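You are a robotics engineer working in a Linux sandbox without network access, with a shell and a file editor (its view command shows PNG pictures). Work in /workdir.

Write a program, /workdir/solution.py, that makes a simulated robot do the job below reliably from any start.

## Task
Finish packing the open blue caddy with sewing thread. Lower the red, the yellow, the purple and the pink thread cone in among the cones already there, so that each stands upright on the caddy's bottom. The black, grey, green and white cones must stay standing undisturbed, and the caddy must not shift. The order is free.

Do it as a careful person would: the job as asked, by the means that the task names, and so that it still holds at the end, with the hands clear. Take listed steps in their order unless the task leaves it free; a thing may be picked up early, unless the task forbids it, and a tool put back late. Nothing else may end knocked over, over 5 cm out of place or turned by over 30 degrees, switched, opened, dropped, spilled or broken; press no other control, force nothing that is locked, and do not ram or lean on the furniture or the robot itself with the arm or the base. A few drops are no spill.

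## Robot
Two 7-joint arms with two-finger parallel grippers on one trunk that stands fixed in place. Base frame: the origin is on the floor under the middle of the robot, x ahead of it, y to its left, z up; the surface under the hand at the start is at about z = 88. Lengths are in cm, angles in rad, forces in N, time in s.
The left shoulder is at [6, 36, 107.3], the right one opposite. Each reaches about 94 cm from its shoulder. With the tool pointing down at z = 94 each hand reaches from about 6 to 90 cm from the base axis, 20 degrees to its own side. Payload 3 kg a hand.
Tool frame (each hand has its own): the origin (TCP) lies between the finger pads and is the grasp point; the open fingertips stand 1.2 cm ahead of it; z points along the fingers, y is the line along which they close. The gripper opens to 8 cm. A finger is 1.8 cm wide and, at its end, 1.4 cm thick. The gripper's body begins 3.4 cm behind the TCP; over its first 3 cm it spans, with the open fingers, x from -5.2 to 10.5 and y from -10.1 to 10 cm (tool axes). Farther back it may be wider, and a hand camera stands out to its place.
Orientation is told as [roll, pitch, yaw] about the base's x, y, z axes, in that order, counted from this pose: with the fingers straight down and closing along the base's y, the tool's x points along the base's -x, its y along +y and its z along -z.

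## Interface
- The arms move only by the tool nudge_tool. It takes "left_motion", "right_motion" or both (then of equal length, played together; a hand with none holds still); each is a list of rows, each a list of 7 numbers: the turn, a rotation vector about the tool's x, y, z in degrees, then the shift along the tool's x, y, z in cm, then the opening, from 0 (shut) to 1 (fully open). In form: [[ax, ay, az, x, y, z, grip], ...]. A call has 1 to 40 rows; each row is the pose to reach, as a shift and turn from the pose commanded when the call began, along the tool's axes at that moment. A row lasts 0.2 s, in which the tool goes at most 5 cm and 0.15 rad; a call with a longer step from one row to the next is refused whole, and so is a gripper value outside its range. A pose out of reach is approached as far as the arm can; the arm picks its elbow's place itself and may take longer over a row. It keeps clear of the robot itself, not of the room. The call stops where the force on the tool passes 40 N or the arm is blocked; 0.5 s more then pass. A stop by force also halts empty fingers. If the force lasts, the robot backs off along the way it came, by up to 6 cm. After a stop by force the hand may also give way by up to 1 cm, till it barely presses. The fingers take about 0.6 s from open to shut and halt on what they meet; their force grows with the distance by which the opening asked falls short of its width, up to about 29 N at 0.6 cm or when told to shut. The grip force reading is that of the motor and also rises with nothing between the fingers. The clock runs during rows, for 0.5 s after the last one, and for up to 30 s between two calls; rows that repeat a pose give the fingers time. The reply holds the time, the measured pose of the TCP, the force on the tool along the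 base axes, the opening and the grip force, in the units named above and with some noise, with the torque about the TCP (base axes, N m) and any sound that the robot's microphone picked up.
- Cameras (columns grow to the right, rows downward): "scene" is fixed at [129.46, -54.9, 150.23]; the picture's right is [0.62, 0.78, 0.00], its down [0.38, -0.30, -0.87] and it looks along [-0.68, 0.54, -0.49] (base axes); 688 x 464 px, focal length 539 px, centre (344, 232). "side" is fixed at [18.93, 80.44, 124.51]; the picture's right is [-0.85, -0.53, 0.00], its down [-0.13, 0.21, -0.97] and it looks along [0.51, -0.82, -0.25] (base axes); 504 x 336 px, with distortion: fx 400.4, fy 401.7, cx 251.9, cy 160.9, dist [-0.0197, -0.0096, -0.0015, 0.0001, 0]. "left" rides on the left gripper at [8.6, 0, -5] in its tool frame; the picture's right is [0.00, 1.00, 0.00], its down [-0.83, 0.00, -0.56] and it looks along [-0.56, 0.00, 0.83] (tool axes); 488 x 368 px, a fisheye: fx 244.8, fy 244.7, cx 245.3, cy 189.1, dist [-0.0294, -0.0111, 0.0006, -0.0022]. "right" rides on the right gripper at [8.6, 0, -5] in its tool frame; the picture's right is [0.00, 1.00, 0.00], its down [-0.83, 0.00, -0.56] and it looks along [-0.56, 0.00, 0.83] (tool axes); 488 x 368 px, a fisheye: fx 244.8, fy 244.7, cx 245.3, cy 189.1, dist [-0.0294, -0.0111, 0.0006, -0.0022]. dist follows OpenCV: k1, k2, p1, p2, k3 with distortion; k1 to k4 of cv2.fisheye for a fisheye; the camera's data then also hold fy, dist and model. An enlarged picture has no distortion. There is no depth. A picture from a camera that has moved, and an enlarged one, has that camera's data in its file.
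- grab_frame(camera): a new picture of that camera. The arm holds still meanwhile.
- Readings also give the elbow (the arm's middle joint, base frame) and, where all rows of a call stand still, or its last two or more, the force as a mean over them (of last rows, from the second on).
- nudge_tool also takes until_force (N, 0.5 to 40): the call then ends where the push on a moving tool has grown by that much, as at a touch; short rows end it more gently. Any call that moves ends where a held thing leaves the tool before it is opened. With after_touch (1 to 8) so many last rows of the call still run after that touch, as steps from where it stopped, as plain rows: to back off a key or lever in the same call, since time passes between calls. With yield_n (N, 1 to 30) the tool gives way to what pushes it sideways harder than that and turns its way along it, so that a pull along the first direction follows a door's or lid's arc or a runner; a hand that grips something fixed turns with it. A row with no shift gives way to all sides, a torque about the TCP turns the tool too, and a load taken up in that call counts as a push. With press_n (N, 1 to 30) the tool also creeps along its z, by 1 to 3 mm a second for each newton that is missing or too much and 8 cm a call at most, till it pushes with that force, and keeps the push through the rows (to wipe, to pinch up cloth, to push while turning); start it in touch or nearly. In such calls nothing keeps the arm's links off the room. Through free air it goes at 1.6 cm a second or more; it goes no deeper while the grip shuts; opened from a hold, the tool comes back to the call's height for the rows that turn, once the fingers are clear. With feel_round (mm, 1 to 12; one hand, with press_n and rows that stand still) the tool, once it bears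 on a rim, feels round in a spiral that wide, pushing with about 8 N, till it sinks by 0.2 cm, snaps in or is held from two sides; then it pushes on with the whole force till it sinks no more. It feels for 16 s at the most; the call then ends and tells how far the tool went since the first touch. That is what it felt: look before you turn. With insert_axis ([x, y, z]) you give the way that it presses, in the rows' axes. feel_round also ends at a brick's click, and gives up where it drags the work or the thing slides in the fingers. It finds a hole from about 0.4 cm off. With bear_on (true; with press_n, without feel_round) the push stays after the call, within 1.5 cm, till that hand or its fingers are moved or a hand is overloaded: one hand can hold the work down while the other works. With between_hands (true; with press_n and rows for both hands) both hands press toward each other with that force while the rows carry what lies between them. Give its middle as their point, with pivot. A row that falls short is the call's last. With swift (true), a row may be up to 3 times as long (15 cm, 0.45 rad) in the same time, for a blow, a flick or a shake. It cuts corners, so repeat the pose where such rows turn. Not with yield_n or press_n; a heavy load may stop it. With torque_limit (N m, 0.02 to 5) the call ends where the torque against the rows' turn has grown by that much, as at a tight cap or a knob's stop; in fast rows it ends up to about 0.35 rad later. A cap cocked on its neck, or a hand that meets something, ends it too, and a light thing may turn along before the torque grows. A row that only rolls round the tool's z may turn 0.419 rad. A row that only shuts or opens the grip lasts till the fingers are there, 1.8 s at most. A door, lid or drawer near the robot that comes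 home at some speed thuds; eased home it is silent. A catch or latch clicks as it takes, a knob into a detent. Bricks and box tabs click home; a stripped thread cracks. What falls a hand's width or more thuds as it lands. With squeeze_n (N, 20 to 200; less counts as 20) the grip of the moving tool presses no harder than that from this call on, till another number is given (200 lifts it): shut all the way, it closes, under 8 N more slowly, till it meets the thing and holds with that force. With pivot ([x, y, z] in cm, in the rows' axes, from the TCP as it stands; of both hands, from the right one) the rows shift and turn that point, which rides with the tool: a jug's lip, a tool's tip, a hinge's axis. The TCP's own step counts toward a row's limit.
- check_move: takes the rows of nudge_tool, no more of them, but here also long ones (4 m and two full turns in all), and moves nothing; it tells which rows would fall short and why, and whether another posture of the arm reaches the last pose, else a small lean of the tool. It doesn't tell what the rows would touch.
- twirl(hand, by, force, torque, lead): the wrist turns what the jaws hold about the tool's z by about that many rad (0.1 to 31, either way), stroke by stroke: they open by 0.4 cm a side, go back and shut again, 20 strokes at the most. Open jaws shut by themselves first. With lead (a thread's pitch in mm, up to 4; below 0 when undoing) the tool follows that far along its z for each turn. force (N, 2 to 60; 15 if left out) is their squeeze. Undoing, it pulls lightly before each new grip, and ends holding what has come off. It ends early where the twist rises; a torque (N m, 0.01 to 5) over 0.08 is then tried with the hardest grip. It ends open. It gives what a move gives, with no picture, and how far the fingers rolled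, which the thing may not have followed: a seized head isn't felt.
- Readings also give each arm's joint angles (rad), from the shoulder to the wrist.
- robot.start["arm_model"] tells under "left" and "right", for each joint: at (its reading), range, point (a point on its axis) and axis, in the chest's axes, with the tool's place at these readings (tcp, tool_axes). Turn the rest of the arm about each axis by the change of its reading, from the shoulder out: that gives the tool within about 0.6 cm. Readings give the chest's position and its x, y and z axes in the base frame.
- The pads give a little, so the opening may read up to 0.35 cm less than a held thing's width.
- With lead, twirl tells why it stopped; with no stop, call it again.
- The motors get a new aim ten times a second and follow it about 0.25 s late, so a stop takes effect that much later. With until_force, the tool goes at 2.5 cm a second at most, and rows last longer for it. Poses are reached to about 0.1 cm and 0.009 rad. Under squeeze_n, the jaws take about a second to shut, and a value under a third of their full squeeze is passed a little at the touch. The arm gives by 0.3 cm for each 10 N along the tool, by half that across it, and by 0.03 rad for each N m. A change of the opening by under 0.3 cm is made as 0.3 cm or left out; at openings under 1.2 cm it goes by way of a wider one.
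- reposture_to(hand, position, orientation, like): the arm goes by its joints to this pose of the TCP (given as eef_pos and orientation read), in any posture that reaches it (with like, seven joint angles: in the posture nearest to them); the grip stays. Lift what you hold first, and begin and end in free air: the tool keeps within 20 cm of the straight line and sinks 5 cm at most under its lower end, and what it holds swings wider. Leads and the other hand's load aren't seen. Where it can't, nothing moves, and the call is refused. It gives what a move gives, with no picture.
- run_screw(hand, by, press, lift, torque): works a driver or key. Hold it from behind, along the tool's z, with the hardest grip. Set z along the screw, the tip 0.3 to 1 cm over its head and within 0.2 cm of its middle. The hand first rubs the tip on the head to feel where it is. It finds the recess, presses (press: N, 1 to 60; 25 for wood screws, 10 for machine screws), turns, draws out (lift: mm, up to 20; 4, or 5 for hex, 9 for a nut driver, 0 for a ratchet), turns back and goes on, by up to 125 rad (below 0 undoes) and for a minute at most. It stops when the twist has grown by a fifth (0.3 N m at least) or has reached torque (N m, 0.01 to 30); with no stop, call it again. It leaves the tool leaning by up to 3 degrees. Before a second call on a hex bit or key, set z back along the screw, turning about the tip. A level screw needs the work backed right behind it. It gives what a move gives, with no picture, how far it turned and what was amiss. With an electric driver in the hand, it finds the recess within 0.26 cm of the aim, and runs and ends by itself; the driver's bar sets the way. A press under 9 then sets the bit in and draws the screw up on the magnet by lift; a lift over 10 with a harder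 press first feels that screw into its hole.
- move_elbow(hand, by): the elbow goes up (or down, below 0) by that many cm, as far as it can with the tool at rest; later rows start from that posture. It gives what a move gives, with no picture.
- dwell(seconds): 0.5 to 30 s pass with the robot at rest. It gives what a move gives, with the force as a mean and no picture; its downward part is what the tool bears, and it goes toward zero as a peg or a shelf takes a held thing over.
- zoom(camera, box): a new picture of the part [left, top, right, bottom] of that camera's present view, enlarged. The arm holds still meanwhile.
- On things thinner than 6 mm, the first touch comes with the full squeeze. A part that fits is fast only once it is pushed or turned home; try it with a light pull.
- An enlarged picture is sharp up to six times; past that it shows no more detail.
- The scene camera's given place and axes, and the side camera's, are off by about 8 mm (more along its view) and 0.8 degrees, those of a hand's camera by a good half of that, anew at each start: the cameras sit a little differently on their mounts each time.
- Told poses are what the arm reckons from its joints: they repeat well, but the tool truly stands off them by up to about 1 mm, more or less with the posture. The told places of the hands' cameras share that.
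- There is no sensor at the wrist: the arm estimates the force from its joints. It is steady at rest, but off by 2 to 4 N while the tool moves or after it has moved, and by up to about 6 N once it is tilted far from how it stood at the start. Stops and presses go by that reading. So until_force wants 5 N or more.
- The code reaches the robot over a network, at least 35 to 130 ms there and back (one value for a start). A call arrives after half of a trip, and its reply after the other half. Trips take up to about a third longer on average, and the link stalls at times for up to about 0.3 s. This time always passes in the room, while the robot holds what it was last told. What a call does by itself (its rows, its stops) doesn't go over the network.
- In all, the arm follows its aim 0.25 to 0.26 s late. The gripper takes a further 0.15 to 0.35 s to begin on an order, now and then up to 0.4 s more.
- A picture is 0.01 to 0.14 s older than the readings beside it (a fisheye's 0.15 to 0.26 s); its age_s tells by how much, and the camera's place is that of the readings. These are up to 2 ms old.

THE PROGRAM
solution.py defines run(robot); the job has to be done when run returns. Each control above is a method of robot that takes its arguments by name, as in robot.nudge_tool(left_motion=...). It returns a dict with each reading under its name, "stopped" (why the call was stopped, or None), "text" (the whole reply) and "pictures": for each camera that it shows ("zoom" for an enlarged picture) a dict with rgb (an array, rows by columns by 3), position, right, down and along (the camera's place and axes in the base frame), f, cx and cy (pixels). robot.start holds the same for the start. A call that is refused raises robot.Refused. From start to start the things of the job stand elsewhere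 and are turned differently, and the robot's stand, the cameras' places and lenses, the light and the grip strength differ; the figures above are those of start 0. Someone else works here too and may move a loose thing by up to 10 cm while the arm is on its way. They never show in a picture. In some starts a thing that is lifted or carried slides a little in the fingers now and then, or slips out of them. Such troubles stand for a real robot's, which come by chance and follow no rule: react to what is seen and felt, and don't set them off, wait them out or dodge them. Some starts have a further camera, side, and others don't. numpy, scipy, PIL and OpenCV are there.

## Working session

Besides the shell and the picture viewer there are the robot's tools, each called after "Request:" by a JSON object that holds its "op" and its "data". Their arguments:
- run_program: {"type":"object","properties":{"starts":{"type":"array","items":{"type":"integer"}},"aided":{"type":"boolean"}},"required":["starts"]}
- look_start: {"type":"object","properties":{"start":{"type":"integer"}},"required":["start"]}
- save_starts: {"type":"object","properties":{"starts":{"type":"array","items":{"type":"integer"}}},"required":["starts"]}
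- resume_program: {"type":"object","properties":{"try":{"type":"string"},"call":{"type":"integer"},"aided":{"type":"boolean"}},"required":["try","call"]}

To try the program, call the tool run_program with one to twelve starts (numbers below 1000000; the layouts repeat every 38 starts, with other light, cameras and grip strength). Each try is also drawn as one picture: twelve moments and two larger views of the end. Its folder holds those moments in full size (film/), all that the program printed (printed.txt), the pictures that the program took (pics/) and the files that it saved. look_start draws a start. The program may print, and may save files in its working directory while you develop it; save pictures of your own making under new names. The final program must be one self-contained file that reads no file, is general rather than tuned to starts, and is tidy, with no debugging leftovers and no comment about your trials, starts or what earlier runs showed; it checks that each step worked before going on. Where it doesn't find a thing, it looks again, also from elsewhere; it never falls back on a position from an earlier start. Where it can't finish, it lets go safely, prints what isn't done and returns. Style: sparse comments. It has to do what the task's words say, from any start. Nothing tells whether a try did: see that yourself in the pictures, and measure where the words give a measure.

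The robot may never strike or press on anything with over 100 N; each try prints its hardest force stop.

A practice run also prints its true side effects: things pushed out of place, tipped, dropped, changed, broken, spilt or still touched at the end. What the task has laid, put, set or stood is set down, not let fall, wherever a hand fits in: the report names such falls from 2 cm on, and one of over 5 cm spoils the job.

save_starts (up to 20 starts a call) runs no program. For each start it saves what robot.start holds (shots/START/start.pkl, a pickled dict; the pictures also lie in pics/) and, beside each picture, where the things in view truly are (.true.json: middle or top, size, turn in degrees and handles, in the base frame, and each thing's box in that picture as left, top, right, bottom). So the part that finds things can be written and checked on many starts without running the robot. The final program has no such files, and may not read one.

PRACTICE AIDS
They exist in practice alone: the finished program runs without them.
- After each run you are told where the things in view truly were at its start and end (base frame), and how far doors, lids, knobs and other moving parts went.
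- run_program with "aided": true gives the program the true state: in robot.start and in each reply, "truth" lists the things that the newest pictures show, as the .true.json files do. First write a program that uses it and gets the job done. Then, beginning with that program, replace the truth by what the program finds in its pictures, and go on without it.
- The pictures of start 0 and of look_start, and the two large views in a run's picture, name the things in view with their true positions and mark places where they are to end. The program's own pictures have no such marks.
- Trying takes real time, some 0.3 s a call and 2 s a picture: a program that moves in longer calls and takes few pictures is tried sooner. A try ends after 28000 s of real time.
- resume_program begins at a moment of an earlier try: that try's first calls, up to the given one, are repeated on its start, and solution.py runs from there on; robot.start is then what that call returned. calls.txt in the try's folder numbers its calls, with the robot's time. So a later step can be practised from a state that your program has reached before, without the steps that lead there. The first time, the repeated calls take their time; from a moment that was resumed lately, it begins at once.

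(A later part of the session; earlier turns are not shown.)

Request:
{"op": "run_program", "data": {"starts": [41,52,53,54,55,56,57,59,60,61,62,63], "aided": true}}

```text
start 41: the program ran to its end; ended at 282 s after 130 calls; force stops 0; side effects: none; picture: runs/011_start41/film.png
truly, at the start (base frame, cm): thread cone middle [64.4, -3.9, 93.7], turned -91.0 degrees; room caddy top [80.0, -8.4, 88.3], turned -90.0 degrees; thread cone middle [86.8, 20.1, 93.7], turned 6.0 degrees; thread cone middle [82.8, -30.7, 93.7], turned 25.0 degrees; thread cone middle [93.0, -32.1, 93.7], turned 65.0 degrees; thread cone middle [86.5, 2.1, 94.1], turned -180.0 degrees; thread cone middle [86.5, -18.9, 94.1], turned -180.0 degrees; thread cone middle [73.5, 2.1, 94.1], turned 180.0 degrees; thread cone middle [73.5, -18.9, 94.1], turned 180.0 degrees; laundry list pad middle [73.0, -48.0, 88.4], turned -86.0 degrees; room caddy middle [80.0, -8.4, 93.0], turned -90.0 degrees; film sleeve middle [80.0, 45.0, 88.0], its own corners [[90.0, 58.0, 88.0], [70.0, 58.0, 88.0], [70.0, 32.0, 88.0], [90.0, 32.0, 88.0]], 100% lying open
truly, at the end (base frame, cm): thread cone middle [80.1, -3.1, 94.1], turned -96.0 degrees; room caddy top [80.0, -8.4, 88.3], turned -90.0 degrees; thread cone middle [74.0, -8.3, 94.1], turned -36.0 degrees; thread cone middle [79.9, -14.0, 94.1], turned 83.0 degrees; thread cone middle [86.0, -8.4, 94.1], turned 36.0 degrees; thread cone middle [86.5, 2.1, 94.1], turned -180.0 degrees; thread cone middle [86.5, -18.9, 94.1], turned -180.0 degrees; thread cone middle [73.5, 2.1, 94.1], turned -180.0 degrees; thread cone middle [73.5, -18.9, 94.1], turned -180.0 degrees; laundry list pad middle [73.0, -48.0, 88.4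], turned -86.0 degrees
truly, parts that move: ticket printer print key slides from 0 (shut) to 3 (open) mm: -0 at the start, -0 to -0 on the way, -0 at the end; ticket printer power switch turns from 0 (shut) to 24 (open) degrees: -0 at the start, -0 to -0 on the way, -0 at the end; ticket printer lid turns from 0 (shut) to 95 (open) degrees: -0 at the start, -0 to -0 on the way, -0 at the end; tickets drawer slides from 0 (shut) to 390 (open) mm: 0 at the start, 0 to 0 on the way, 0 at the end; bag sealer timer dial turns from -80 (shut) to 80 (open) degrees: -80 at the start, -80 to -80 on the way, -80 at the end; bag sealer arm turns from 0 (shut) to 18 (open) degrees: -0 at the start, -0 to -0 on the way, -0 at the end

start 52: the program ran to its end; ended at 458 s after 225 calls; force stops 0; side effects: none; picture: runs/011_start52/film.png
truly, at the start (base frame, cm): thread cone middle [63.2, 22.0, 93.7], turned 59.0 degrees; room caddy top [83.7, -2.0, 88.3], turned -90.0 degrees; thread cone middle [91.9, 44.1, 93.7], turned 45.0 degrees; thread cone middle [78.1, -26.5, 93.7], turned -90.0 degrees; thread cone middle [92.8, -44.8, 93.7], turned 38.0 degrees; thread cone middle [90.2, 8.5, 94.1], turned 180.0 degrees; thread cone middle [90.2, -12.5, 94.1], turned 180.0 degrees; thread cone middle [77.2, 8.5, 94.1], turned 180.0 degrees; thread cone middle [77.2, -12.5, 94.1], turned 180.0 degrees; laundry list pad middle [68.0, -48.0, 88.4], turned -86.0 degrees; film sleeve middle [75.0, 45.0, 88.0], its own corners [[85.0, 58.0, 88.0], [65.0, 58.0, 88.0], [65.0, 32.0, 88.0], [85.0, 32.0, 88.0]], 100% lying open
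truly, at the end (base frame, cm): thread cone middle [83.7, 4.5, 94.1], turned 80.0 degrees; room caddy top [83.7, -2.0, 88.3], turned -90.0 degrees; thread cone middle [78.0, -1.6, 94.1], turned 12.0 degrees; thread cone middle [83.4, -7.9, 94.1], turned -87.0 degrees; thread cone middle [89.3, -2.3, 94.1], turned 39.0 degrees; thread cone middle [90.2, 8.5, 94.1], turned 180.0 degrees; thread cone middle [90.2, -12.5, 94.1], turned 180.0 degrees; thread cone middle [77.2, 8.5, 94.1], turned 180.0 degrees; thread cone middle [77.2, -12.5, 94.1], turned 180.0 degrees; laundry list pad middle [68.0, -48.0, 88.4], turned -86.0 degrees; film sleeve middle [75.0, 45.0, 88.0], its own corners [[85.0, 58.0, 88.0], [65.0, 58.0, 88.0], [65.0, 32.0, 88.0], [85.0, 32.0, 88.0]], 100% lying open
truly, parts that move: bag sealer timer dial turns from -80 (shut) to 80 (open) degrees: -80 at the start, -80 to -80 on the way, -80 at the end; bag sealer arm turns from 0 (shut) to 18 (open) degrees: -0 at the start, -0 to -0 on the way, -0 at the end; ticket printer print key slides from 0 (shut) to 3 (open) mm: -0 at the start, -0 to -0 on the way, -0 at the end; ticket printer power switch turns from 0 (shut) to 24 (open) degrees: -0 at the start, -0 to -0 on the way, -0 at the end; ticket printer lid turns from 0 (shut) to 95 (open) degrees: -0 at the start, -0 to -0 on the way, -0 at the end; tickets drawer slides from 0 (shut) to 390 (open) mm: 0 at the start, 0 to 0 on the way, 0 at the end

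start 53: the program ran to its end; ended at 1122 s after 549 calls; force stops 0; side effects: none; picture: runs/011_start53/film.png
truly, at the start (base frame, cm): thread cone middle [59.3, 18.7, 93.7], turned 13.0 degrees; room caddy top [64.4, -2.0, 88.3], turned -90.0 degrees; thread cone middle [89.6, 34.4, 93.7], turned 120.0 degrees; thread cone middle [59.7, -27.8, 93.7], turned 19.0 degrees; thread cone middle [92.8, -20.2, 93.7], turned 5.0 degrees; thread cone middle [70.9, 8.5, 94.1], turned 180.0 degrees; thread cone middle [70.9, -12.5, 94.1], turned 180.0 degrees; thread cone middle [57.9, 8.5, 94.1], turned 180.0 degrees; thread cone middle [57.9, -12.5, 94.1], turned 180.0 degrees; room caddy middle [64.4, -2.0, 93.0], turned -90.0 degrees; film sleeve middle [75.0, 45.0, 88.0], its own corners [[85.0, 58.0, 88.0], [65.0, 58.0, 88.0], [65.0, 32.0, 88.0], [85.0, 32.0, 88.0]], 100% lying open; laundry list pad middle [68.0, -48.0, 88.4], turned -86.0 degrees
truly, at the end (base frame, cm): thread cone middle [59.3, 18.7, 93.7], turned 13.0 degrees; room caddy top [64.4, -2.1, 88.3], turned -90.0 degrees; thread cone middle [89.7, 34.3, 93.7], turned 119.0 degrees; thread cone middle [59.7, -27.8, 93.7], turned 19.0 degrees; thread cone middle [70.3, -2.2, 94.1], turned 28.0 degrees; thread cone middle [70.9, 8.4, 94.1], turned 180.0 degrees; thread cone middle [70.9, -12.6, 94.1], turned 180.0 degrees; thread cone middle [57.9, 8.4, 94.1], turned 180.0 degrees; thread cone middle [57.9, -12.6, 94.1], turned 180.0 degrees; laundry list pad middle [68.0, -48.0, 88.4], turned -86.0 degrees; film sleeve middle [75.0, 45.0, 88.0], its own corners [[85.0, 58.0, 88.0], [65.0, 58.0, 88.0], [65.0, 32.0, 88.0], [85.0, 32.0, 88.0]], 100% lying open
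truly, parts that move: tickets drawer slides from 0 (shut) to 390 (open) mm: 0 at the start, 0 to 0 on the way, 0 at the end; bag sealer timer dial turns from -80 (shut) to 80 (open) degrees: -80 at the start, -80 to -80 on the way, -80 at the end; bag sealer arm turns from 0 (shut) to 18 (open) degrees: -0 at the start, -0 to -0 on the way, -0 at the end

start 54: the program ran to its end; ended at 288 s after 134 calls; force stops 0; side effects: none; picture: runs/011_start54/film.png
truly, at the start (base frame, cm): thread cone middle [91.4, 28.9, 93.7], turned -164.0 degrees; thread cone middle [71.5, 17.0, 93.7], turned -71.0 degrees; thread cone middle [62.6, -19.0, 93.7], turned -131.0 degrees; thread cone middle [84.9, -48.3, 93.7], turned -159.0 degrees; thread cone middle [89.1, 3.5, 94.1], turned 180.0 degrees; thread cone middle [89.1, -17.5, 94.1], turned 180.0 degrees; thread cone middle [76.1, 3.5, 94.1], turned 180.0 degrees; thread cone middle [76.1, -17.5, 94.1], turned 180.0 degrees; laundry list pad middle [68.0, -53.0, 88.4], turned -86.0 degrees; room caddy middle [82.6, -7.0, 93.0], turned -90.0 degrees
truly, at the end (base frame, cm): thread cone middle [76.6, -7.3, 94.1], turned 169.0 degrees; room caddy top [82.6, -7.0, 88.3], turned -90.0 degrees; thread cone middle [82.5, -1.5, 94.1], turned -50.0 degrees; thread cone middle [88.6, -7.2, 94.1], turned -147.0 degrees; thread cone middle [83.1, -12.7, 94.1], turned -137.0 degrees; thread cone middle [89.1, 3.5, 94.1], turned 180.0 degrees; thread cone middle [89.1, -17.5, 94.1], turned 180.0 degrees; thread cone middle [76.1, 3.5, 94.1], turned 180.0 degrees; thread cone middle [76.1, -17.5, 94.1], turned 180.0 degrees; laundry list pad middle [68.0, -53.0, 88.4], turned -86.0 degrees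; film sleeve middle [75.0, 40.0, 88.0], its own corners [[85.0, 53.0, 88.0], [65.0, 53.0, 88.0], [65.0, 27.0, 88.0], [85.0, 27.0, 88.0]], 100% lying open
truly, parts that move: bag sealer timer dial turns from -80 (shut) to 80 (open) degrees: -80 at the start, -80 to -80 on the way, -80 at the end; bag sealer arm turns from 0 (shut) to 18 (open) degrees: -0 at the start, -0 to -0 on the way, -0 at the end; tickets drawer slides from 0 (shut) to 390 (open) mm: 0 at the start, 0 to 0 on the way, 0 at the end; ticket printer print key slides from 0 (shut) to 3 (open) mm: -0 at the start, -0 to -0 on the way, -0 at the end; ticket printer power switch turns from 0 (shut) to 24 (open) degrees: -0 at the start, -0 to -0 on the way, -0 at the end; ticket printer lid turns from 0 (shut) to 95 (open) degrees: -0 at the start, -0 to -0 on the way, -0 at the end

start 55: the program ran to its end; ended at 356 s after 168 calls; force stops 0; side effects: none; picture: runs/011_start55/film.png
truly, at the start (base frame, cm): thread cone middle [58.8, 21.6, 93.7], turned 77.0 degrees; room caddy top [75.0, -3.1, 88.3], turned -90.0 degrees; thread cone middle [88.9, 22.4, 93.7], turned 12.0 degrees; thread cone middle [61.2, -25.8, 93.7], turned 96.0 degrees; thread cone middle [82.7, -45.9, 93.7], turned -97.0 degrees; thread cone middle [81.5, 7.4, 94.1], turned -180.0 degrees; thread cone middle [81.5, -13.6, 94.1], turned -180.0 degrees; thread cone middle [68.5, 7.4, 94.1], turned -180.0 degrees; thread cone middle [68.5, -13.6, 94.1], turned -180.0 degrees; film sleeve middle [75.0, 40.0, 88.0], its own corners [[85.0, 53.0, 88.0], [65.0, 53.0, 88.0], [65.0, 27.0, 88.0], [85.0, 27.0, 88.0]], 100% lying open; laundry list pad middle [68.0, -53.0, 88.4], turned -86.0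 degrees; room caddy middle [75.0, -3.1, 93.0], turned -90.0 degrees
truly, at the end (base frame, cm): thread cone middle [75.4, 2.8, 94.1], turned 82.0 degrees; room caddy top [75.0, -3.1, 88.3], turned -90.0 degrees; thread cone middle [69.4, -2.6, 94.1], turned -10.0 degrees; thread cone middle [81.0, -3.4, 94.1], turned 120.0 degrees; thread cone middle [74.8, -8.7, 94.1], turned -67.0 degrees; thread cone middle [81.5, 7.4, 94.1], turned -180.0 degrees; thread cone middle [81.5, -13.6, 94.1], turned -180.0 degrees; thread cone middle [68.5, 7.4, 94.1], turned -180.0 degrees; thread cone middle [68.5, -13.6, 94.1], turned -180.0 degrees; laundry list pad middle [68.0, -53.0, 88.4], turned -86.0 degrees; film sleeve middle [75.0, 40.0, 88.0], its own corners [[85.0, 53.0, 88.0], [65.0, 53.0, 88.0], [65.0, 27.0, 88.0], [85.0, 27.0, 88.0]], 100% lying open
truly, parts that move: bag sealer timer dial turns from -80 (shut) to 80 (open) degrees: -80 at the start, -80 to -80 on the way, -80 at the end; bag sealer arm turns from 0 (shut) to 18 (open) degrees: -0 at the start, -0 to -0 on the way, -0 at the end; ticket printer print key slides from 0 (shut) to 3 (open) mm: -0 at the start, -0 to -0 on the way, -0 at the end; ticket printer lid turns from 0 (shut) to 95 (open) degrees: -0 at the start, -0 to -0 on the way, -0 at the end; ticket printer power switch turns from 0 (shut) to 24 (open) degrees: -0 at the start, -0 to -0 on the way, -0 at the end; tickets drawer slides from 0 (shut) to 390 (open) mm: 0 at the start, 0 to 0 on the way, 0 at the end

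start 56: the program ran to its end; ended at 327 s after 163 calls; force stops 0; side effects: none; picture: runs/011_start56/film.png
truly, at the start (base frame, cm): thread cone middle [58.7, 20.1, 93.7], turned -94.0 degrees; room caddy top [75.0, -16.6, 88.3], turned -90.0 degrees; thread cone middle [88.7, 21.6, 93.7], turned -63.0 degrees; thread cone middle [63.3, -40.3, 93.7], turned 17.0 degrees; thread cone middle [89.7, -56.5, 93.7], turned -43.0 degrees; thread cone middle [81.5, -6.1, 94.1], turned 180.0 degrees; thread cone middle [81.5, -27.1, 94.1], turned 180.0 degrees; thread cone middle [68.5, -6.1, 94.1], turned 180.0 degrees; thread cone middle [68.5, -27.1, 94.1], turned 180.0 degrees; laundry list pad middle [68.0, -53.0, 88.4], turned -86.0 degrees; film sleeve middle [75.0, 40.0, 88.0], its own corners [[85.0, 53.0, 88.0], [65.0, 53.0, 88.0], [65.0, 27.0, 88.0], [85.0, 27.0, 88.0]], 100% lying open; room caddy middle [75.0, -16.6, 93.0], turned -90.0 degrees; bag sealer timer dial middle [96.8, 25.0, 91.2], turned to -80.0 degrees (shut -80.0, open 80.0)
truly, at the end (base frame, cm): thread cone middle [75.1, -11.0, 94.1], turned -72.0 degrees; room caddy top [75.0, -16.6, 88.3], turned -90.0 degrees; thread cone middle [69.0, -16.4, 94.1], turned -82.0 degrees; thread cone middle [75.5, -22.3, 94.1], turned 106.0 degrees; thread cone middle [80.9, -16.7, 94.1], turned 16.0 degrees; thread cone middle [81.5, -6.1, 94.1], turned -180.0 degrees; thread cone middle [81.5, -27.1, 94.1], turned -180.0 degrees; thread cone middle [68.5, -6.1, 94.1], turned -180.0 degrees; thread cone middle [68.5, -27.1, 94.1], turned -180.0 degrees; laundry list pad middle [68.0, -53.0, 88.4], turned -86.0 degrees; film sleeve middle [75.0, 40.0, 88.0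], its own corners [[85.0, 53.0, 88.0], [65.0, 53.0, 88.0], [65.0, 27.0, 88.0], [85.0, 27.0, 88.0]], 100% lying open
truly, parts that move: bag sealer timer dial turns from -80 (shut) to 80 (open) degrees: -80 at the start, -80 to -80 on the way, -80 at the end; tickets drawer slides from 0 (shut) to 390 (open) mm: 0 at the start, 0 to 0 on the way, 0 at the end; bag sealer arm turns from 0 (shut) to 18 (open) degrees: -0 at the start, -0 to -0 on the way, -0 at the end; ticket printer print key slides from 0 (shut) to 3 (open) mm: -0 at the start, -0 to -0 on the way, -0 at the end; ticket printer power switch turns from 0 (shut) to 24 (open) degrees: -0 at the start, -0 to -0 on the way, -0 at the end; ticket printer lid turns from 0 (shut) to 95 (open) degrees: -0 at the start, -0 to -0 on the way, -0 at the end

start 57: the program ran to its end; ended at 304 s after 145 calls; force stops 0; side effects: none; picture: runs/011_start57/film.png
truly, at the start (base frame, cm): thread cone middle [53.4, 18.9, 93.7], turned -134.0 degrees; room caddy top [65.5, -2.0, 88.3], turned -90.0 degrees; thread cone middle [57.9, 40.5, 93.7], turned 159.0 degrees; thread cone middle [52.7, -34.3, 93.7], turned -95.0 degrees; thread cone middle [77.5, -27.6, 93.7], turned -168.0 degrees; thread cone middle [72.0, 8.5, 94.1], turned -180.0 degrees; thread cone middle [72.0, -12.5, 94.1], turned -180.0 degrees; thread cone middle [59.0, 8.5, 94.1], turned 180.0 degrees; thread cone middle [59.0, -12.5, 94.1], turned 180.0 degrees; laundry list pad middle [68.0, -48.0, 88.4], turned -86.0 degrees; room caddy middle [65.5, -2.0, 93.0], turned -90.0 degrees; film sleeve middle [75.0, 45.0, 88.0], its own corners [[85.0, 58.0, 88.0], [65.0, 58.0, 88.0], [65.0, 32.0, 88.0],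 [85.0, 32.0, 88.0]], 100% lying open
truly, at the end (base frame, cm): thread cone middle [65.9, 3.4, 94.1], turned -127.0 degrees; room caddy top [65.5, -2.0, 88.3], turned -90.0 degrees; thread cone middle [59.8, -2.1, 94.1], turned 133.0 degrees; thread cone middle [71.4, -2.2, 94.1], turned -70.0 degrees; thread cone middle [65.3, -7.8, 94.1], turned -151.0 degrees; thread cone middle [72.0, 8.5, 94.1], turned -180.0 degrees; thread cone middle [72.0, -12.5, 94.1], turned -180.0 degrees; thread cone middle [59.0, 8.5, 94.1], turned -180.0 degrees; thread cone middle [59.0, -12.5, 94.1], turned -180.0 degrees; laundry list pad middle [68.0, -48.0, 88.4], turned -86.0 degrees; film sleeve middle [75.0, 45.0, 88.0], its own corners [[85.0, 58.0, 88.0], [65.0, 58.0, 88.0], [65.0, 32.0, 88.0], [85.0, 32.0, 88.0]], 100% lying open
truly, parts that move: tickets drawer slides from 0 (shut) to 390 (open) mm: 0 at the start, 0 to 0 on the way, 0 at the end; bag sealer timer dial turns from -80 (shut) to 80 (open) degrees: -80 at the start, -80 to -80 on the way, -80 at the end; ticket printer power switch turns from 0 (shut) to 24 (open) degrees: -0 at the start, -0 to -0 on the way, -0 at the end; ticket printer print key slides from 0 (shut) to 3 (open) mm: -0 at the start, -0 to -0 on the way, -0 at the end; bag sealer arm turns from 0 (shut) to 18 (open) degrees: -0 at the start, -0 to -0 on the way, -0 at the end

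start 59: the program ran to its end; ended at 338 s after 161 calls; force stops 0; side effects: none; picture: runs/011_start59/film.png
truly, at the start (base frame, cm): thread cone middle [58.9, 10.0, 93.7], turned 156.0 degrees; room caddy top [82.0, -7.0, 88.3], turned -90.0 degrees; thread cone middle [84.6, 15.9, 93.7], turned -163.0 degrees; thread cone middle [87.8, -31.3, 93.7], turned 45.0 degrees; thread cone middle [83.8, -40.7, 93.7], turned -177.0 degrees; thread cone middle [88.5, 3.5, 94.1], turned -180.0 degrees; thread cone middle [88.5, -17.5, 94.1], turned -180.0 degrees; thread cone middle [75.5, 3.5, 94.1], turned 180.0 degrees; thread cone middle [75.5, -17.5, 94.1], turned 180.0 degrees; laundry list pad middle [68.0, -53.0, 88.4], turned -86.0 degrees; room caddy middle [82.0, -7.0, 93.0], turned -90.0 degrees; film sleeve middle [75.0, 40.0, 88.0], its own corners [[85.0, 53.0, 88.0], [65.0, 53.0, 88.0], [65.0, 27.0, 88.0], [85.0, 27.0, 88.0]], 100% lying open
truly, at the end (base frame, cm): thread cone middle [75.9, -7.6, 94.1], turned 158.0 degrees; room caddy top [82.0, -7.0, 88.3], turned -90.0 degrees; thread cone middle [82.0, -1.5, 94.1], turned -146.0 degrees; thread cone middle [82.1, -12.8, 94.1], turned 48.0 degrees; thread cone middle [88.0, -7.2, 94.1], turned -168.0 degrees; thread cone middle [88.5, 3.5, 94.1], turned 180.0 degrees; thread cone middle [88.5, -17.5, 94.1], turned 180.0 degrees; thread cone middle [75.5, 3.5, 94.1], turned 180.0 degrees; thread cone middle [75.5, -17.5, 94.1], turned 180.0 degrees; laundry list pad middle [68.0, -53.0, 88.4], turned -86.0 degrees; film sleeve middle [75.0, 40.0, 88.0], its own corners [[85.0, 53.0, 88.0], [65.0, 53.0, 88.0], [65.0, 27.0, 88.0], [85.0, 27.0, 88.0]], 100% lying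 open
truly, parts that move: bag sealer timer dial turns from -80 (shut) to 80 (open) degrees: -80 at the start, -80 to -80 on the way, -80 at the end; bag sealer arm turns from 0 (shut) to 18 (open) degrees: -0 at the start, -0 to -0 on the way, -0 at the end; ticket printer print key slides from 0 (shut) to 3 (open) mm: -0 at the start, -0 to -0 on the way, -0 at the end; ticket printer power switch turns from 0 (shut) to 24 (open) degrees: -0 at the start, -0 to -0 on the way, -0 at the end; ticket printer lid turns from 0 (shut) to 95 (open) degrees: -0 at the start, -0 to -0 on the way, -0 at the end; tickets drawer slides from 0 (shut) to 390 (open) mm: 0 at the start, 0 to 0 on the way, 0 at the end

start 60: the program ran to its end; ended at 482 s after 244 calls; force stops 0; side effects: none; picture: runs/011_start60/film.png
truly, at the start (base frame, cm): thread cone middle [54.6, 30.4, 93.7], turned -50.0 degrees; room caddy top [68.1, 3.0, 88.3], turned -90.0 degrees; thread cone middle [90.3, 34.2, 93.7], turned -45.0 degrees; thread cone middle [58.8, -19.0, 93.7], turned 165.0 degrees; thread cone middle [69.1, -25.1, 93.7], turned -68.0 degrees; thread cone middle [74.6, 13.5, 94.1], turned 180.0 degrees; thread cone middle [74.6, -7.5, 94.1], turned 180.0 degrees; thread cone middle [61.6, 13.5, 94.1], turned 180.0 degrees; thread cone middle [61.6, -7.5, 94.1], turned 180.0 degrees; room caddy middle [68.1, 3.0, 93.0], turned -90.0 degrees; laundry list pad middle [68.0, -43.0, 88.4], turned -86.0 degrees
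truly, at the end (base frame, cm): thread cone middle [68.3, 8.5, 94.1], turned -67.0 degrees; room caddy top [68.1, 3.0, 88.3], turned -90.0 degrees; thread cone middle [74.0, 2.9, 94.1], turned -80.0 degrees; thread cone middle [67.7, -2.9, 94.1], turned 144.0 degrees; thread cone middle [62.0, 3.1, 94.1], turned -63.0 degrees; thread cone middle [74.6, 13.5, 94.1], turned 180.0 degrees; thread cone middle [74.6, -7.5, 94.1], turned 180.0 degrees; thread cone middle [61.6, 13.5, 94.1], turned 180.0 degrees; thread cone middle [61.6, -7.5, 94.1], turned 180.0 degrees; laundry list pad middle [68.0, -43.0, 88.4], turned -86.0 degrees; film sleeve middle [75.0, 50.0, 88.0], its own corners [[85.0, 63.0, 88.0], [65.0, 63.0, 88.0], [65.0, 37.0, 88.0], [85.0, 37.0, 88.0]], 100% lying open
truly, parts that move: bag sealer arm turns from 0 (shut) to 18 (open) degrees: -0 at the start, -0 to -0 on the way, -0 at the end; bag sealer timer dial turns from -80 (shut) to 80 (open) degrees: -80 at the start, -80 to -80 on the way, -80 at the end; tickets drawer slides from 0 (shut) to 390 (open) mm: 0 at the start, 0 to 0 on the way, 0 at the end; ticket printer power switch turns from 0 (shut) to 24 (open) degrees: -0 at the start, -0 to -0 on the way, -0 at the end

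start 61: the program ran to its end; ended at 401 s after 195 calls; force stops 0; side effects: none; picture: runs/011_start61/film.png
truly, at the start (base frame, cm): thread cone middle [70.2, 17.0, 93.7], turned -145.0 degrees; room caddy top [75.0, -9.4, 88.3], turned -90.0 degrees; thread cone middle [70.4, 26.8, 93.7], turned 81.0 degrees; thread cone middle [56.4, -16.3, 93.7], turned -123.0 degrees; thread cone middle [87.4, -40.5, 93.7], turned -81.0 degrees; thread cone middle [81.5, 1.1, 94.1], turned -180.0 degrees; thread cone middle [81.5, -19.9, 94.1], turned -180.0 degrees; thread cone middle [68.5, 1.1, 94.1], turned 180.0 degrees; thread cone middle [68.5, -19.9, 94.1], turned 180.0 degrees; laundry list pad middle [68.0, -48.0, 88.4], turned -86.0 degrees; room caddy middle [75.0, -9.4, 93.0], turned -90.0 degrees; film sleeve middle [75.0, 45.0, 88.0], its own corners [[85.0, 58.0, 88.0], [65.0, 58.0, 88.0], [65.0, 32.0, 88.0], [85.0, 32.0, 88.0]], 100% lying open
truly, at the end (base frame, cm): thread cone middle [74.8, -3.7, 94.1], turned -114.0 degrees; room caddy top [75.0, -9.4, 88.3], turned -90.0 degrees; thread cone middle [69.1, -8.6, 94.1], turned 66.0 degrees; thread cone middle [74.9, -14.7, 94.1], turned -53.0 degrees; thread cone middle [80.8, -9.1, 94.1], turned -82.0 degrees; thread cone middle [81.5, 1.1, 94.1], turned -180.0 degrees; thread cone middle [81.5, -19.9, 94.1], turned -180.0 degrees; thread cone middle [68.5, 1.1, 94.1], turned -180.0 degrees; thread cone middle [68.5, -19.9, 94.1], turned -180.0 degrees; laundry list pad middle [68.0, -48.0, 88.4], turned -86.0 degrees; film sleeve middle [75.0, 45.0, 88.0], its own corners [[85.0, 58.0, 88.0], [65.0, 58.0, 88.0], [65.0, 32.0, 88.0], [85.0, 32.0, 88.0]], 100%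 lying open
truly, parts that move: bag sealer timer dial turns from -80 (shut) to 80 (open) degrees: -80 at the start, -80 to -80 on the way, -80 at the end; bag sealer arm turns from 0 (shut) to 18 (open) degrees: -0 at the start, -0 to -0 on the way, -0 at the end; tickets drawer slides from 0 (shut) to 390 (open) mm: 0 at the start, 0 to 0 on the way, 0 at the end; ticket printer print key slides from 0 (shut) to 3 (open) mm: -0 at the start, -0 to -0 on the way, -0 at the end; ticket printer power switch turns from 0 (shut) to 24 (open) degrees: -0 at the start, -0 to -0 on the way, -0 at the end; ticket printer lid turns from 0 (shut) to 95 (open) degrees: -0 at the start, -0 to -0 on the way, -0 at the end

start 62: the program ran to its end; ended at 281 s after 133 calls; force stops 0; side effects: none; picture: runs/011_start62/film.png
truly, at the start (base frame, cm): thread cone middle [53.5, 14.0, 93.7], turned 101.0 degrees; room caddy top [78.7, -7.0, 88.3], turned -90.0 degrees; thread cone middle [75.7, 13.6, 93.7], turned -39.0 degrees; thread cone middle [56.9, -33.0, 93.7], turned -125.0 degrees; thread cone middle [75.6, -31.5, 93.7], turned 152.0 degrees; thread cone middle [85.2, 3.5, 94.1], turned 180.0 degrees; thread cone middle [85.2, -17.5, 94.1], turned 180.0 degrees; thread cone middle [72.2, 3.5, 94.1], turned 180.0 degrees; thread cone middle [72.2, -17.5, 94.1], turned 180.0 degrees; room caddy middle [78.7, -7.0, 93.0], turned -90.0 degrees; film sleeve middle [75.0, 40.0, 88.0], its own corners [[85.0, 53.0, 88.0], [65.0, 53.0, 88.0], [65.0, 27.0, 88.0], [85.0, 27.0, 88.0]], 100% lying open; laundry list pad middle [68.0, -53.0, 88.4], turned -86.0 degrees; bag sealer timer dial middle [96.8, 25.0, 91.2], turned to -80.0 degrees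 (shut -80.0, open 80.0); bag sealer arm middle [102.0, 35.7, 103.9], turned to -0.0 degrees (shut 0.0, open 18.0)
truly, at the end (base frame, cm): thread cone middle [78.8, -1.2, 94.1], turned 119.0 degrees; room caddy top [78.7, -7.0, 88.3], turned -90.0 degrees; thread cone middle [73.0, -7.0, 94.1], turned -4.0 degrees; thread cone middle [84.6, -6.8, 94.1], turned -98.0 degrees; thread cone middle [78.7, -12.6, 94.1], turned -119.0 degrees; thread cone middle [85.2, 3.5, 94.1], turned -180.0 degrees; thread cone middle [85.2, -17.5, 94.1], turned -180.0 degrees; thread cone middle [72.2, 3.5, 94.1], turned -180.0 degrees; thread cone middle [72.2, -17.5, 94.1], turned -180.0 degrees; laundry list pad middle [68.0, -53.0, 88.4], turned -86.0 degrees; film sleeve middle [75.0, 40.0, 88.0], its own corners [[85.0, 53.0, 88.0], [65.0, 53.0, 88.0], [65.0, 27.0, 88.0], [85.0, 27.0, 88.0]], 100% lying open
truly, parts that move: bag sealer timer dial turns from -80 (shut) to 80 (open) degrees: -80 at the start, -80 to -80 on the way, -80 at the end; bag sealer arm turns from 0 (shut) to 18 (open) degrees: -0 at the start, -0 to -0 on the way, -0 at the end; tickets drawer slides from 0 (shut) to 390 (open) mm: 0 at the start, 0 to 0 on the way, 0 at the end

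start 63: the program ran to its end; ended at 314 s after 145 calls; force stops 0; side effects: none; picture: runs/011_start63/film.png
truly, at the start (base frame, cm): thread cone middle [58.9, 25.3, 93.7], turned -154.0 degrees; room caddy top [83.3, -2.0, 88.3], turned -90.0 degrees; thread cone middle [69.3, 25.3, 93.7], turned -29.0 degrees; thread cone middle [64.9, -27.5, 93.7], turned 72.0 degrees; thread cone middle [81.8, -23.3, 93.7], turned 48.0 degrees; thread cone middle [89.8, 8.5, 94.1], turned 180.0 degrees; thread cone middle [89.8, -12.5, 94.1], turned 180.0 degrees; thread cone middle [76.8, 8.5, 94.1], turned 180.0 degrees; thread cone middle [76.8, -12.5, 94.1], turned 180.0 degrees; room caddy middle [83.3, -2.0, 93.0], turned -90.0 degrees; laundry list pad middle [73.0, -48.0, 88.4], turned -86.0 degrees
truly, at the end (base frame, cm): thread cone middle [83.5, 3.3, 94.1], turned -153.0 degrees; room caddy top [83.3, -2.0, 88.3], turned -90.0 degrees; thread cone middle [77.5, -2.0, 94.1], turned -48.0 degrees; thread cone middle [89.1, -2.5, 94.1], turned 64.0 degrees; thread cone middle [83.2, -7.5, 94.1], turned 45.0 degrees; thread cone middle [89.8, 8.5, 94.1], turned 180.0 degrees; thread cone middle [89.8, -12.5, 94.1], turned 180.0 degrees; thread cone middle [76.8, 8.5, 94.1], turned 180.0 degrees; thread cone middle [76.8, -12.5, 94.1], turned 180.0 degrees; laundry list pad middle [73.0, -48.0, 88.4], turned -86.0 degrees
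truly, parts that move: bag sealer timer dial turns from -80 (shut) to 80 (open) degrees: -80 at the start, -80 to -80 on the way, -80 at the end; tickets drawer slides from 0 (shut) to 390 (open) mm: 0 at the start, 0 to 0 on the way, 0 at the end; ticket printer power switch turns from 0 (shut) to 24 (open) degrees: -0 at the start, -0 to -0 on the way, -0 at the end; ticket printer print key slides from 0 (shut) to 3 (open) mm: -0 at the start, -0 to -0 on the way, -0 at the end; bag sealer arm turns from 0 (shut) to 18 (open) degrees: -0 at the start, -0 to -0 on the way, -0 at the end
```

```bash
cd /workdir; cat > ev.sh <<'E'
#!/bin/bash
for d in runs/$1_start*; do echo "== $d"; grep -E "looking for|Stopped|Not packed|All four|no longer|left the|Trace|Error" $d/log.txt | sed 's/; looking for it again//; s/stopped in row/row/; s/; the commanded.*//' | cut -c1-${2:-200} | uniq -c; done
E
chmod +x ev.sh; ./ev.sh 011; grep -n PLAN runs/011_start53/log.txt | cut -c1-150
```

```text
== runs/011_start41
      1 All four cones stand in the caddy.
== runs/011_start52
      1 pink: the cone is not where it was
      1   102.7 r tcp[ 86.86 -52.7  104.8 ] err6.70 y-12 l40 op0.0 f[2.6, 0.4, 1.5] rel[  0.14   1.8  -11.1 ] cone[87.0, -50.9, 93.7] tilt0 row 7 (right hand): the held thing left the tool
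      1 pink: the cone slipped out
      1   142.1 r tcp[ 86.88 -50.85 103.79] err7.71 y-11 l40 op3.05 f[1.9, 1.7, 1.6] rel[  0.12  -0.15 -10.09] cone[87.0, -51.0, 93.7] tilt0 row 6 (right hand): the held thing left the tool
      1 pink: the cone slipped out
      1   247.9 l tcp[ 63.09  22.   106.27] err5.23 y-194 l-20 op3.89 f[0.9, 0.9, 1.1] rel[  0.21   0.8  -12.47] cone[63.3, 22.8, 93.8] tilt0 row 8 (left hand): the held thing left the tool
      1 red: the cone slipped out
      1   382.0 l tcp[ 91.74  44.09 108.85] err2.75 y6 l25 op2.35 f[0.2, 0.6, 1.1] rel[  0.06   0.31 -14.95] cone[91.8, 44.4, 93.9] tilt4 row 10 (left hand): the held thing left the tool
      1 yellow: the cone slipped out
      1 All four cones stand in the caddy.
== runs/011_start53
      1 pink: the cone is not where it was
     14 yellow: the cone had to be put back
      1 Not packed: red, yellow, purple
== runs/011_start54
      1 All four cones stand in the caddy.
== runs/011_start55
      1   81.3 r tcp[ 82.33 -37.45 111.46] err33.73 y1 l10 op2.76 f[-0.6, -1.7, -0.5] rel[  0.17  -3.85 -17.76] cone[82.5, -41.3, 93.7] tilt0 row 5 (right hand): the held thing left the tool
      1 pink: the cone slipped out
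      1 All four cones stand in the caddy.
== runs/011_start56
      1 red: the cone is not where it was
      1   204.4 r tcp[ 89.33 -56.29 101.83] err9.91 y-14 l20 op1.49 f[1.4, -0.3, -0.1] rel[ 0.27 -0.21 -8.13] cone[89.6, -56.5, 93.7] tilt0 row 5 (right hand): the held thing left the tool
      1 pink: the cone slipped out
      1 All four cones stand in the caddy.
== runs/011_start57
      1 pink: the cone is not where it was
      1 All four cones stand in the caddy.
== runs/011_start59
      1 pink: the cone is not where it was
      1   169.7 l tcp[ 59.     9.78 108.85] err2.65 y-206 l-20 op0.53 f[0.1, 0.4, 0.2] rel[  0.     0.12 -15.05] cone[59.0, 9.9, 93.8] tilt2 row 10 (left hand): the held thing left the tool
      1 red: the cone slipped out
      1 All four cones stand in the caddy.
== runs/011_start60
      1 pink: the cone had to be put back
      1   236.2 r tcp[ 69.14 -24.91 105.55] err5.95 y10 l0 op0.15 f[0.1, 0.4, -2.0] rel[ -0.14  -0.09 -11.85] cone[69.0, -25.0, 93.7] tilt0 row 7 (right hand): the held thing left the tool
      1 pink: the cone slipped out
      2 pink: the cone had to be put back
      1 All four cones stand in the caddy.
== runs/011_start61
      2 purple: the cone had to be put back
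      1 All four cones stand in the caddy.
== runs/011_start62
      1 All four cones stand in the caddy.
== runs/011_start63
      1 pink: the cone is not where it was
      1 All four cones stand in the caddy.
26:PLAN right pink [ 92.67 -20.19  88.  ] [70.25 -2.09 88.4 ] score0.34 lean30 depth2.4 (10, 8.0, 38, 6.6)
38:PLAN right pink [ 90.55 -14.97  88.  ] [70.25 -2.09 88.4 ] score0.46 lean25 depth2.4 (14, 8.0, 38, 6.6)
76:PLAN left yellow [89.72 34.24 88.  ] [69.49 -0.19 88.4 ] score0.73 lean15 depth2.4 (-1, 8.0, -50, 6.6)
126:PLAN left yellow [89.68 34.27 88.  ] [69.49 -0.19 88.4 ] score0.73 lean15 depth2.4 (-1, 8.0, -50, 6.6)
175:PLAN left yellow [89.65 34.4  88.  ] [69.49 -0.19 88.4 ] score0.73 lean15 depth2.4 (-1, 8.0, -50, 6.6)
224:PLAN left yellow [89.62 34.42 88.  ] [69.49 -0.19 88.4 ] score0.73 lean15 depth2.4 (-1, 8.0, -50, 6.6)
273:PLAN left yellow [89.48 34.36 88.  ] [69.49 -0.19 88.4 ] score0.73 lean15 depth2.4 (-1, 8.0, -50, 6.6)
322:PLAN left yellow [89.5  34.23 88.  ] [69.49 -0.19 88.4 ] score0.73 lean15 depth2.4 (-1, 8.0, -50, 6.6)
371:PLAN left yellow [89.49 34.13 88.  ] [69.49 -0.19 88.4 ] score0.73 lean15 depth2.4 (-1, 8.0, -50, 6.6)
420:PLAN left yellow [89.55 34.33 88.  ] [69.49 -0.19 88.4 ] score0.73 lean15 depth2.4 (-1, 8.0, -50, 6.6)
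469:PLAN left yellow [89.63 34.13 88.  ] [69.49 -0.19 88.4 ] score0.73 lean15 depth2.4 (-1, 8.0, -50, 6.6)
518:PLAN left yellow [89.75 34.37 88.  ] [69.49 -0.19 88.4 ] score0.73 lean15 depth2.4 (-1, 8.0, -50, 6.6)
567:PLAN left yellow [89.58 34.38 88.  ] [69.49 -0.19 88.4 ] score0.73 lean15 depth2.4 (-1, 8.0, -50, 6.6)
616:PLAN left yellow [89.73 34.35 88.  ] [69.49 -0.19 88.4 ] score0.73 lean15 depth2.4 (-1, 8.0, -50, 6.6)
665:PLAN left yellow [89.62 34.23 88.  ] [69.49 -0.19 88.4 ] score0.73 lean15 depth2.4 (-1, 8.0, -50, 6.6)
714:PLAN left yellow [89.64 34.27 88.  ] [69.49 -0.19 88.4 ] score0.73 lean15 depth2.4 (-1, 8.0, -50, 6.6)
```

```bash
cd /workdir && sed -n 25p runs/011_start53/log.txt | cut -c1-700; sed -n 56,125p runs/011_start53/log.txt | sed 's/stopped in row/STOP/' | cut -c1-330
```

```text
   SURVEY {'left': array([-0.09, -0.01,  0.41, -0.01,  0.12, -0.04]), 'right': array([-0.08,  0.28, -0.21, -0.23, -0.13, -0.18])} [64.4  -2.02 88.4 ] -0.21976894890311477 [array([ 70.86, -12.6 ,  88.4 ]), array([ 57.81, -12.55,  88.4 ]), array([57.89,  8.45, 88.4 ]), array([70.95,  8.55, 88.4 ])] {'red': array([59.47, 18.64, 88.  ]), 'yellow': array([89.72, 34.24, 88.  ]), 'purple': array([ 59.64, -27.86,  88.  ]), 'pink': array([ 92.67, -20.19,  88.  ])}
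  108.1 r tcp[ 88.83 -15.36 111.48] err0.03 y14 l25 op5.03 f[-1.6, -0.5, -2.2] rel[ 0.07 -0.04 -3.38] cone[88.9, -15.4, 108.1] tilt0 
   look 16 hang_g
   fit hang pink [ 88.81 -15.35 102.42] moved0.02 m0.98
   HANG [-0.    0.   -9.06] 0.5
  109.7 r tcp[ 88.83 -15.34 111.49] err0.02 y14 l25 op5.03 f[-1.6, -0.6, -2.2] rel[ 0.07  0.04 -3.39] cone[88.9, -15.3, 108.1] tilt0 
  113.0 r tcp[ 70.21  -1.96 111.5 ] err0.14 y38 l25 op5.03 f[-2.4, 0.0, -0.6] rel[-0.01 -0.04 -3.4 ] cone[70.2, -2.0, 108.1] tilt1 
   look 17 hang_g
   fit hang pink [ 70.09  -2.05 102.43] moved0.15 m0.88
   HANG [-0.   -0.   -9.07] 0.3
  114.6 r tcp[ 70.34  -2.04 111.47] err0.11 y38 l25 op5.03 f[-2.2, 0.3, -0.6] rel[-0.04  0.04 -3.47] cone[70.3, -2.0, 108.0] tilt0 
  120.4 r tcp[70.32 -2.03 99.5 ] err0.10 y38 l25 op5.03 f[-2.7, -0.4, 0.3] rel[-0.02  0.03 -3.4 ] cone[70.3, -2.0, 96.1] tilt0 
  123.6 r tcp[70.24 -2.06 97.59] err1.12 y38 l25 op5.03 f[-1.7, -0.3, 0.6] rel[ 0.06 -0.04 -3.49] cone[70.3, -2.1, 94.1] tilt0 STOP 13 (right hand): the force on the tool changed by as much as was asked; the
  124.8 r tcp[70.24 -2.05 97.59] err0.01 y38 l25 op6.63 f[-2.0, 0.1, 0.7] rel[ 0.06 -0.05 -3.49] cone[70.3, -2.1, 94.1] tilt0 
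  128.0 r tcp[ 70.26  -1.98 111.48] err0.08 y38 l25 op6.63 f[-3.3, 0.4, 0.7] rel[  0.04  -0.12 -17.38] cone[70.3, -2.1, 94.1] tilt0 
  129.3 r tcp[ 70.26  -1.97 111.47] err0.07 y38 l25 op8.0 f[-3.3, 0.4, 0.7] rel[  0.04  -0.13 -17.37] cone[70.3, -2.1, 94.1] tilt0 
  132.9 r tcp[ 65.    -2.62 113.46] err0.08 y117 l-2 op8.0 f[-0.3, -0.1, 1.3] rel[  5.3    0.52 -19.36] cone[70.3, -2.1, 94.1] tilt0 
  136.5 r tcp[ 59.65  -3.26 115.34] err0.07 y195 l-30 op8.0 f[-0.7, -0.1, -0.2] rel[ -1.75  -9.24 -21.24] cone[57.9, -12.5, 94.1] tilt0 
   look 18 look_at_look_into_caddy
   fit contents blue [64.36 -2.01 88.  ] moved0.04 m0.96
   INSPECT True [('pink', array([70.3 , -2.09])), ('black to white', array([ 70.86, -12.6 ])), ('black to white', array([ 57.81, -12.55])), ('green', array([57.89,  8.45])), ('pink', array([70.95,  8.55]))]
PLAN left yellow [89.72 34.24 88.  ] [69.49 -0.19 88.4 ] score0.73 lean15 depth2.4 (-1, 8.0, -50, 6.6)
  142.6 r tcp[ 55.84 -22.61 119.7 ] err0.05 y107 l-9 op8.0 f[-0.1, 0.2, 0.7]  
  146.6 r tcp[ 52.   -41.96 124.01] err0.04 y18 l12 op8.0 f[-2.1, 0.6, 0.5]  
  150.3 l tcp[ 87.37  34.25 112.45] err0.07 y-1 l15 op8.0 f[0.1, 0.3, -0.8] rel[  2.23   0.15 -18.75] cone[89.6, 34.4, 93.7] tilt0 
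   CHECK every row is in reach
  155.4 l tcp[ 89.66  34.23 102.31] err0.06 y-1 l15 op8.0 f[-0.9, 1.4, 0.1] rel[-0.06  0.17 -8.61] cone[89.6, 34.4, 93.7] tilt0 
   look 19 grasp_transfer
   fit grasp yellow [89.73 34.37 88.  ] moved0.13 m0.82
  157.2 l tcp[ 89.75  34.35 100.53] err0.04 y-1 l15 op8.0 f[1.3, 0.7, -0.2] rel[-0.15  0.05 -6.83] cone[89.6, 34.4, 93.7] tilt0 
   look 20 grasp_transfer
   fit grasp yellow [89.7 34.4 88. ] moved0.04 m0.82
  159.0 l tcp[89.75 34.41 98.82] err0.05 y-1 l15 op8.0 f[1.4, 0.2, 0.7] rel[-0.15 -0.01 -5.12] cone[89.6, 34.4, 93.7] tilt0 
   look 21 grasp_transfer
   fit grasp yellow [89.72 34.4  88.  ] moved0.02 m0.82
  160.8 l tcp[89.74 34.39 97.11] err0.02 y-1 l15 op8.0 f[1.4, 0.0, 0.7] rel[-0.14  0.01 -3.41] cone[89.6, 34.4, 93.7] tilt0 
   look 22 grasp_transfer
   fit grasp yellow [89.69 34.39 88.  ] moved0.04 m0.89
  162.4 l tcp[89.74 34.39 97.12] err0.06 y-1 l15 op8.0 f[1.5, 0.0, 0.6] rel[-0.14  0.01 -3.42] cone[89.6, 34.4, 93.7] tilt0 
  164.1 l tcp[89.68 34.39 97.12] err0.02 y-1 l15 op5.02 f[0.5, 0.5, -0.4] rel[-0.08  0.01 -3.32] cone[89.6, 34.4, 93.8] tilt0 
  167.4 l tcp[ 87.65  34.38 111.47] err0.07 y-1 l15 op5.02 f[0.6, -0.3, -1.6] rel[-0.05  0.02 -3.37] cone[87.6, 34.4, 108.1] tilt0 
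   look 23 hang_g
   fit hang yellow [ 87.71  34.46 102.44] moved0.10 m0.90
   HANG [-0.    0.   -9.03] 1.4
  169.0 l tcp[ 87.65  34.37 111.47] err0.06 y-1 l15 op5.02 f[0.7, -0.3, -1.9] rel[-0.05  0.03 -3.37] cone[87.6, 34.4, 108.1] tilt0 
  173.6 l tcp[ 69.39  -0.19 111.39] err0.15 y-50 l15 op5.02 f[0.3, 1.2, -0.7] rel[ 0.01  0.09 -3.39] cone[69.4, -0.1, 108.0] tilt0 
   look 24 hang_g
   fit hang yellow [ 69.5   -0.08 102.35] moved0.16 m0.90
   HANG [ 0.    0.   -9.04] 1.0
  175.2 l tcp[ 69.41  -0.17 111.44] err0.10 y-50 l15 op5.02 f[0.1, 0.8, -0.9] rel[-0.01  0.07 -3.34] cone[69.4, -0.1, 108.1] tilt0 
  177.4 l tcp[ 69.48  -0.13 109.  ] err9.56 y-50 l15 op5.02 f[1.5, 2.0, 1.1] rel[-0.08  0.03 -3.4 ] cone[69.4, -0.1, 105.6] tilt0 STOP 5 (left hand): the force on the tool changed by as much as was asked; the c
  178.7 l tcp[ 69.51  -0.1  108.99] err9.55 y-50 l15 op5.02 f[1.1, 1.6, 0.6] rel[-0.01  0.1  -3.39] cone[69.5, 0.0, 105.6] tilt1 STOP 3 (left hand): the force on the tool changed by as much as was asked; the c
  180.1 l tcp[ 69.47  -0.11 108.98] err9.54 y-50 l15 op5.02 f[1.3, 0.3, 0.0] rel[-0.07  0.01 -3.38] cone[69.4, -0.1, 105.6] tilt1 STOP 3 (left hand): the force on the tool changed by as much as was asked; the c
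  181.7 l tcp[ 69.44  -0.16 111.54] err0.07 y-50 l15 op5.02 f[1.1, 0.3, -1.3] rel[-0.04  0.06 -3.34] cone[69.4, -0.1, 108.2] tilt0 
   look 25 hang_g
   fit hang yellow [ 69.48  -0.08 102.51] moved0.09 m0.90
   HANG [ 0.    0.   -9.03] 1.2
  183.3 l tcp[ 69.45  -0.16 111.49] err0.04 y-50 l15 op5.02 f[1.2, 0.3, -1.3] rel[-0.05  0.06 -3.39] cone[69.4, -0.1, 108.1] tilt0 
  187.9 l tcp[ 87.96  34.31 111.45] err0.20 y-1 l15 op5.02 f[0.2, 0.7, -1.4] rel[-0.06  0.09 -3.35] cone[87.9, 34.4, 108.1] tilt1 
   look 26 hang_g
   fit hang yellow [ 88.1   34.35 102.41] moved0.15 m0.92
   HANG [ 0.    0.   -9.04] 2.0
  189.8 l tcp[ 87.96  34.3  111.46] err0.20 y-1 l15 op5.02 f[0.2, 0.7, -1.3] rel[-0.06  0.   -3.36] cone[87.9, 34.3, 108.1] tilt1 
  195.8 l tcp[89.78 34.29 98.95] err0.16 y-1 l15 op5.02 f[0.6, 0.7, -1.5] rel[-0.08  0.01 -3.35] cone[89.7, 34.3, 95.6] tilt1 
  198.7 l tcp[89.76 34.3  97.17] err1.14 y-1 l15 op5.02 f[1.6, 0.7, 0.2] rel[-0.06  0.   -3.37] cone[89.7, 34.3, 93.8] tilt1 STOP 11 (left hand): the force on the tool changed by as much as was asked; the 
  200.1 l tcp[89.72 34.32 97.16] err0.05 y-1 l15 op8.0 f[0.9, 0.5, 0.3] rel[-0.02 -0.02 -3.46] cone[89.7, 34.3, 93.7] tilt0 
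  203.4 l tcp[ 87.8   34.35 111.45] err0.07 y-1 l15 op8.0 f[0.7, 0.5, -0.7] rel[  1.9   -0.05 -17.75] cone[89.7, 34.3, 93.7] tilt0 
yellow: the cone had to be put back; looking for it again
  207.2 l tcp[ 80.42  33.91 113.44] err0.03 y-84 l-7 op8.0 f[-0.1, -0.1, -0.7] rel[  9.28   0.39 -19.74] cone[89.7, 34.3, 93.7] tilt0 
  211.1 l tcp[ 84.85  33.22 115.37] err0.04 y-166 l-30 op8.0 f[0.6, 1.0, -0.8] rel[  4.85   1.08 -21.67] cone[89.7, 34.3, 93.7] tilt0 
   look 27 look_at_trace
```

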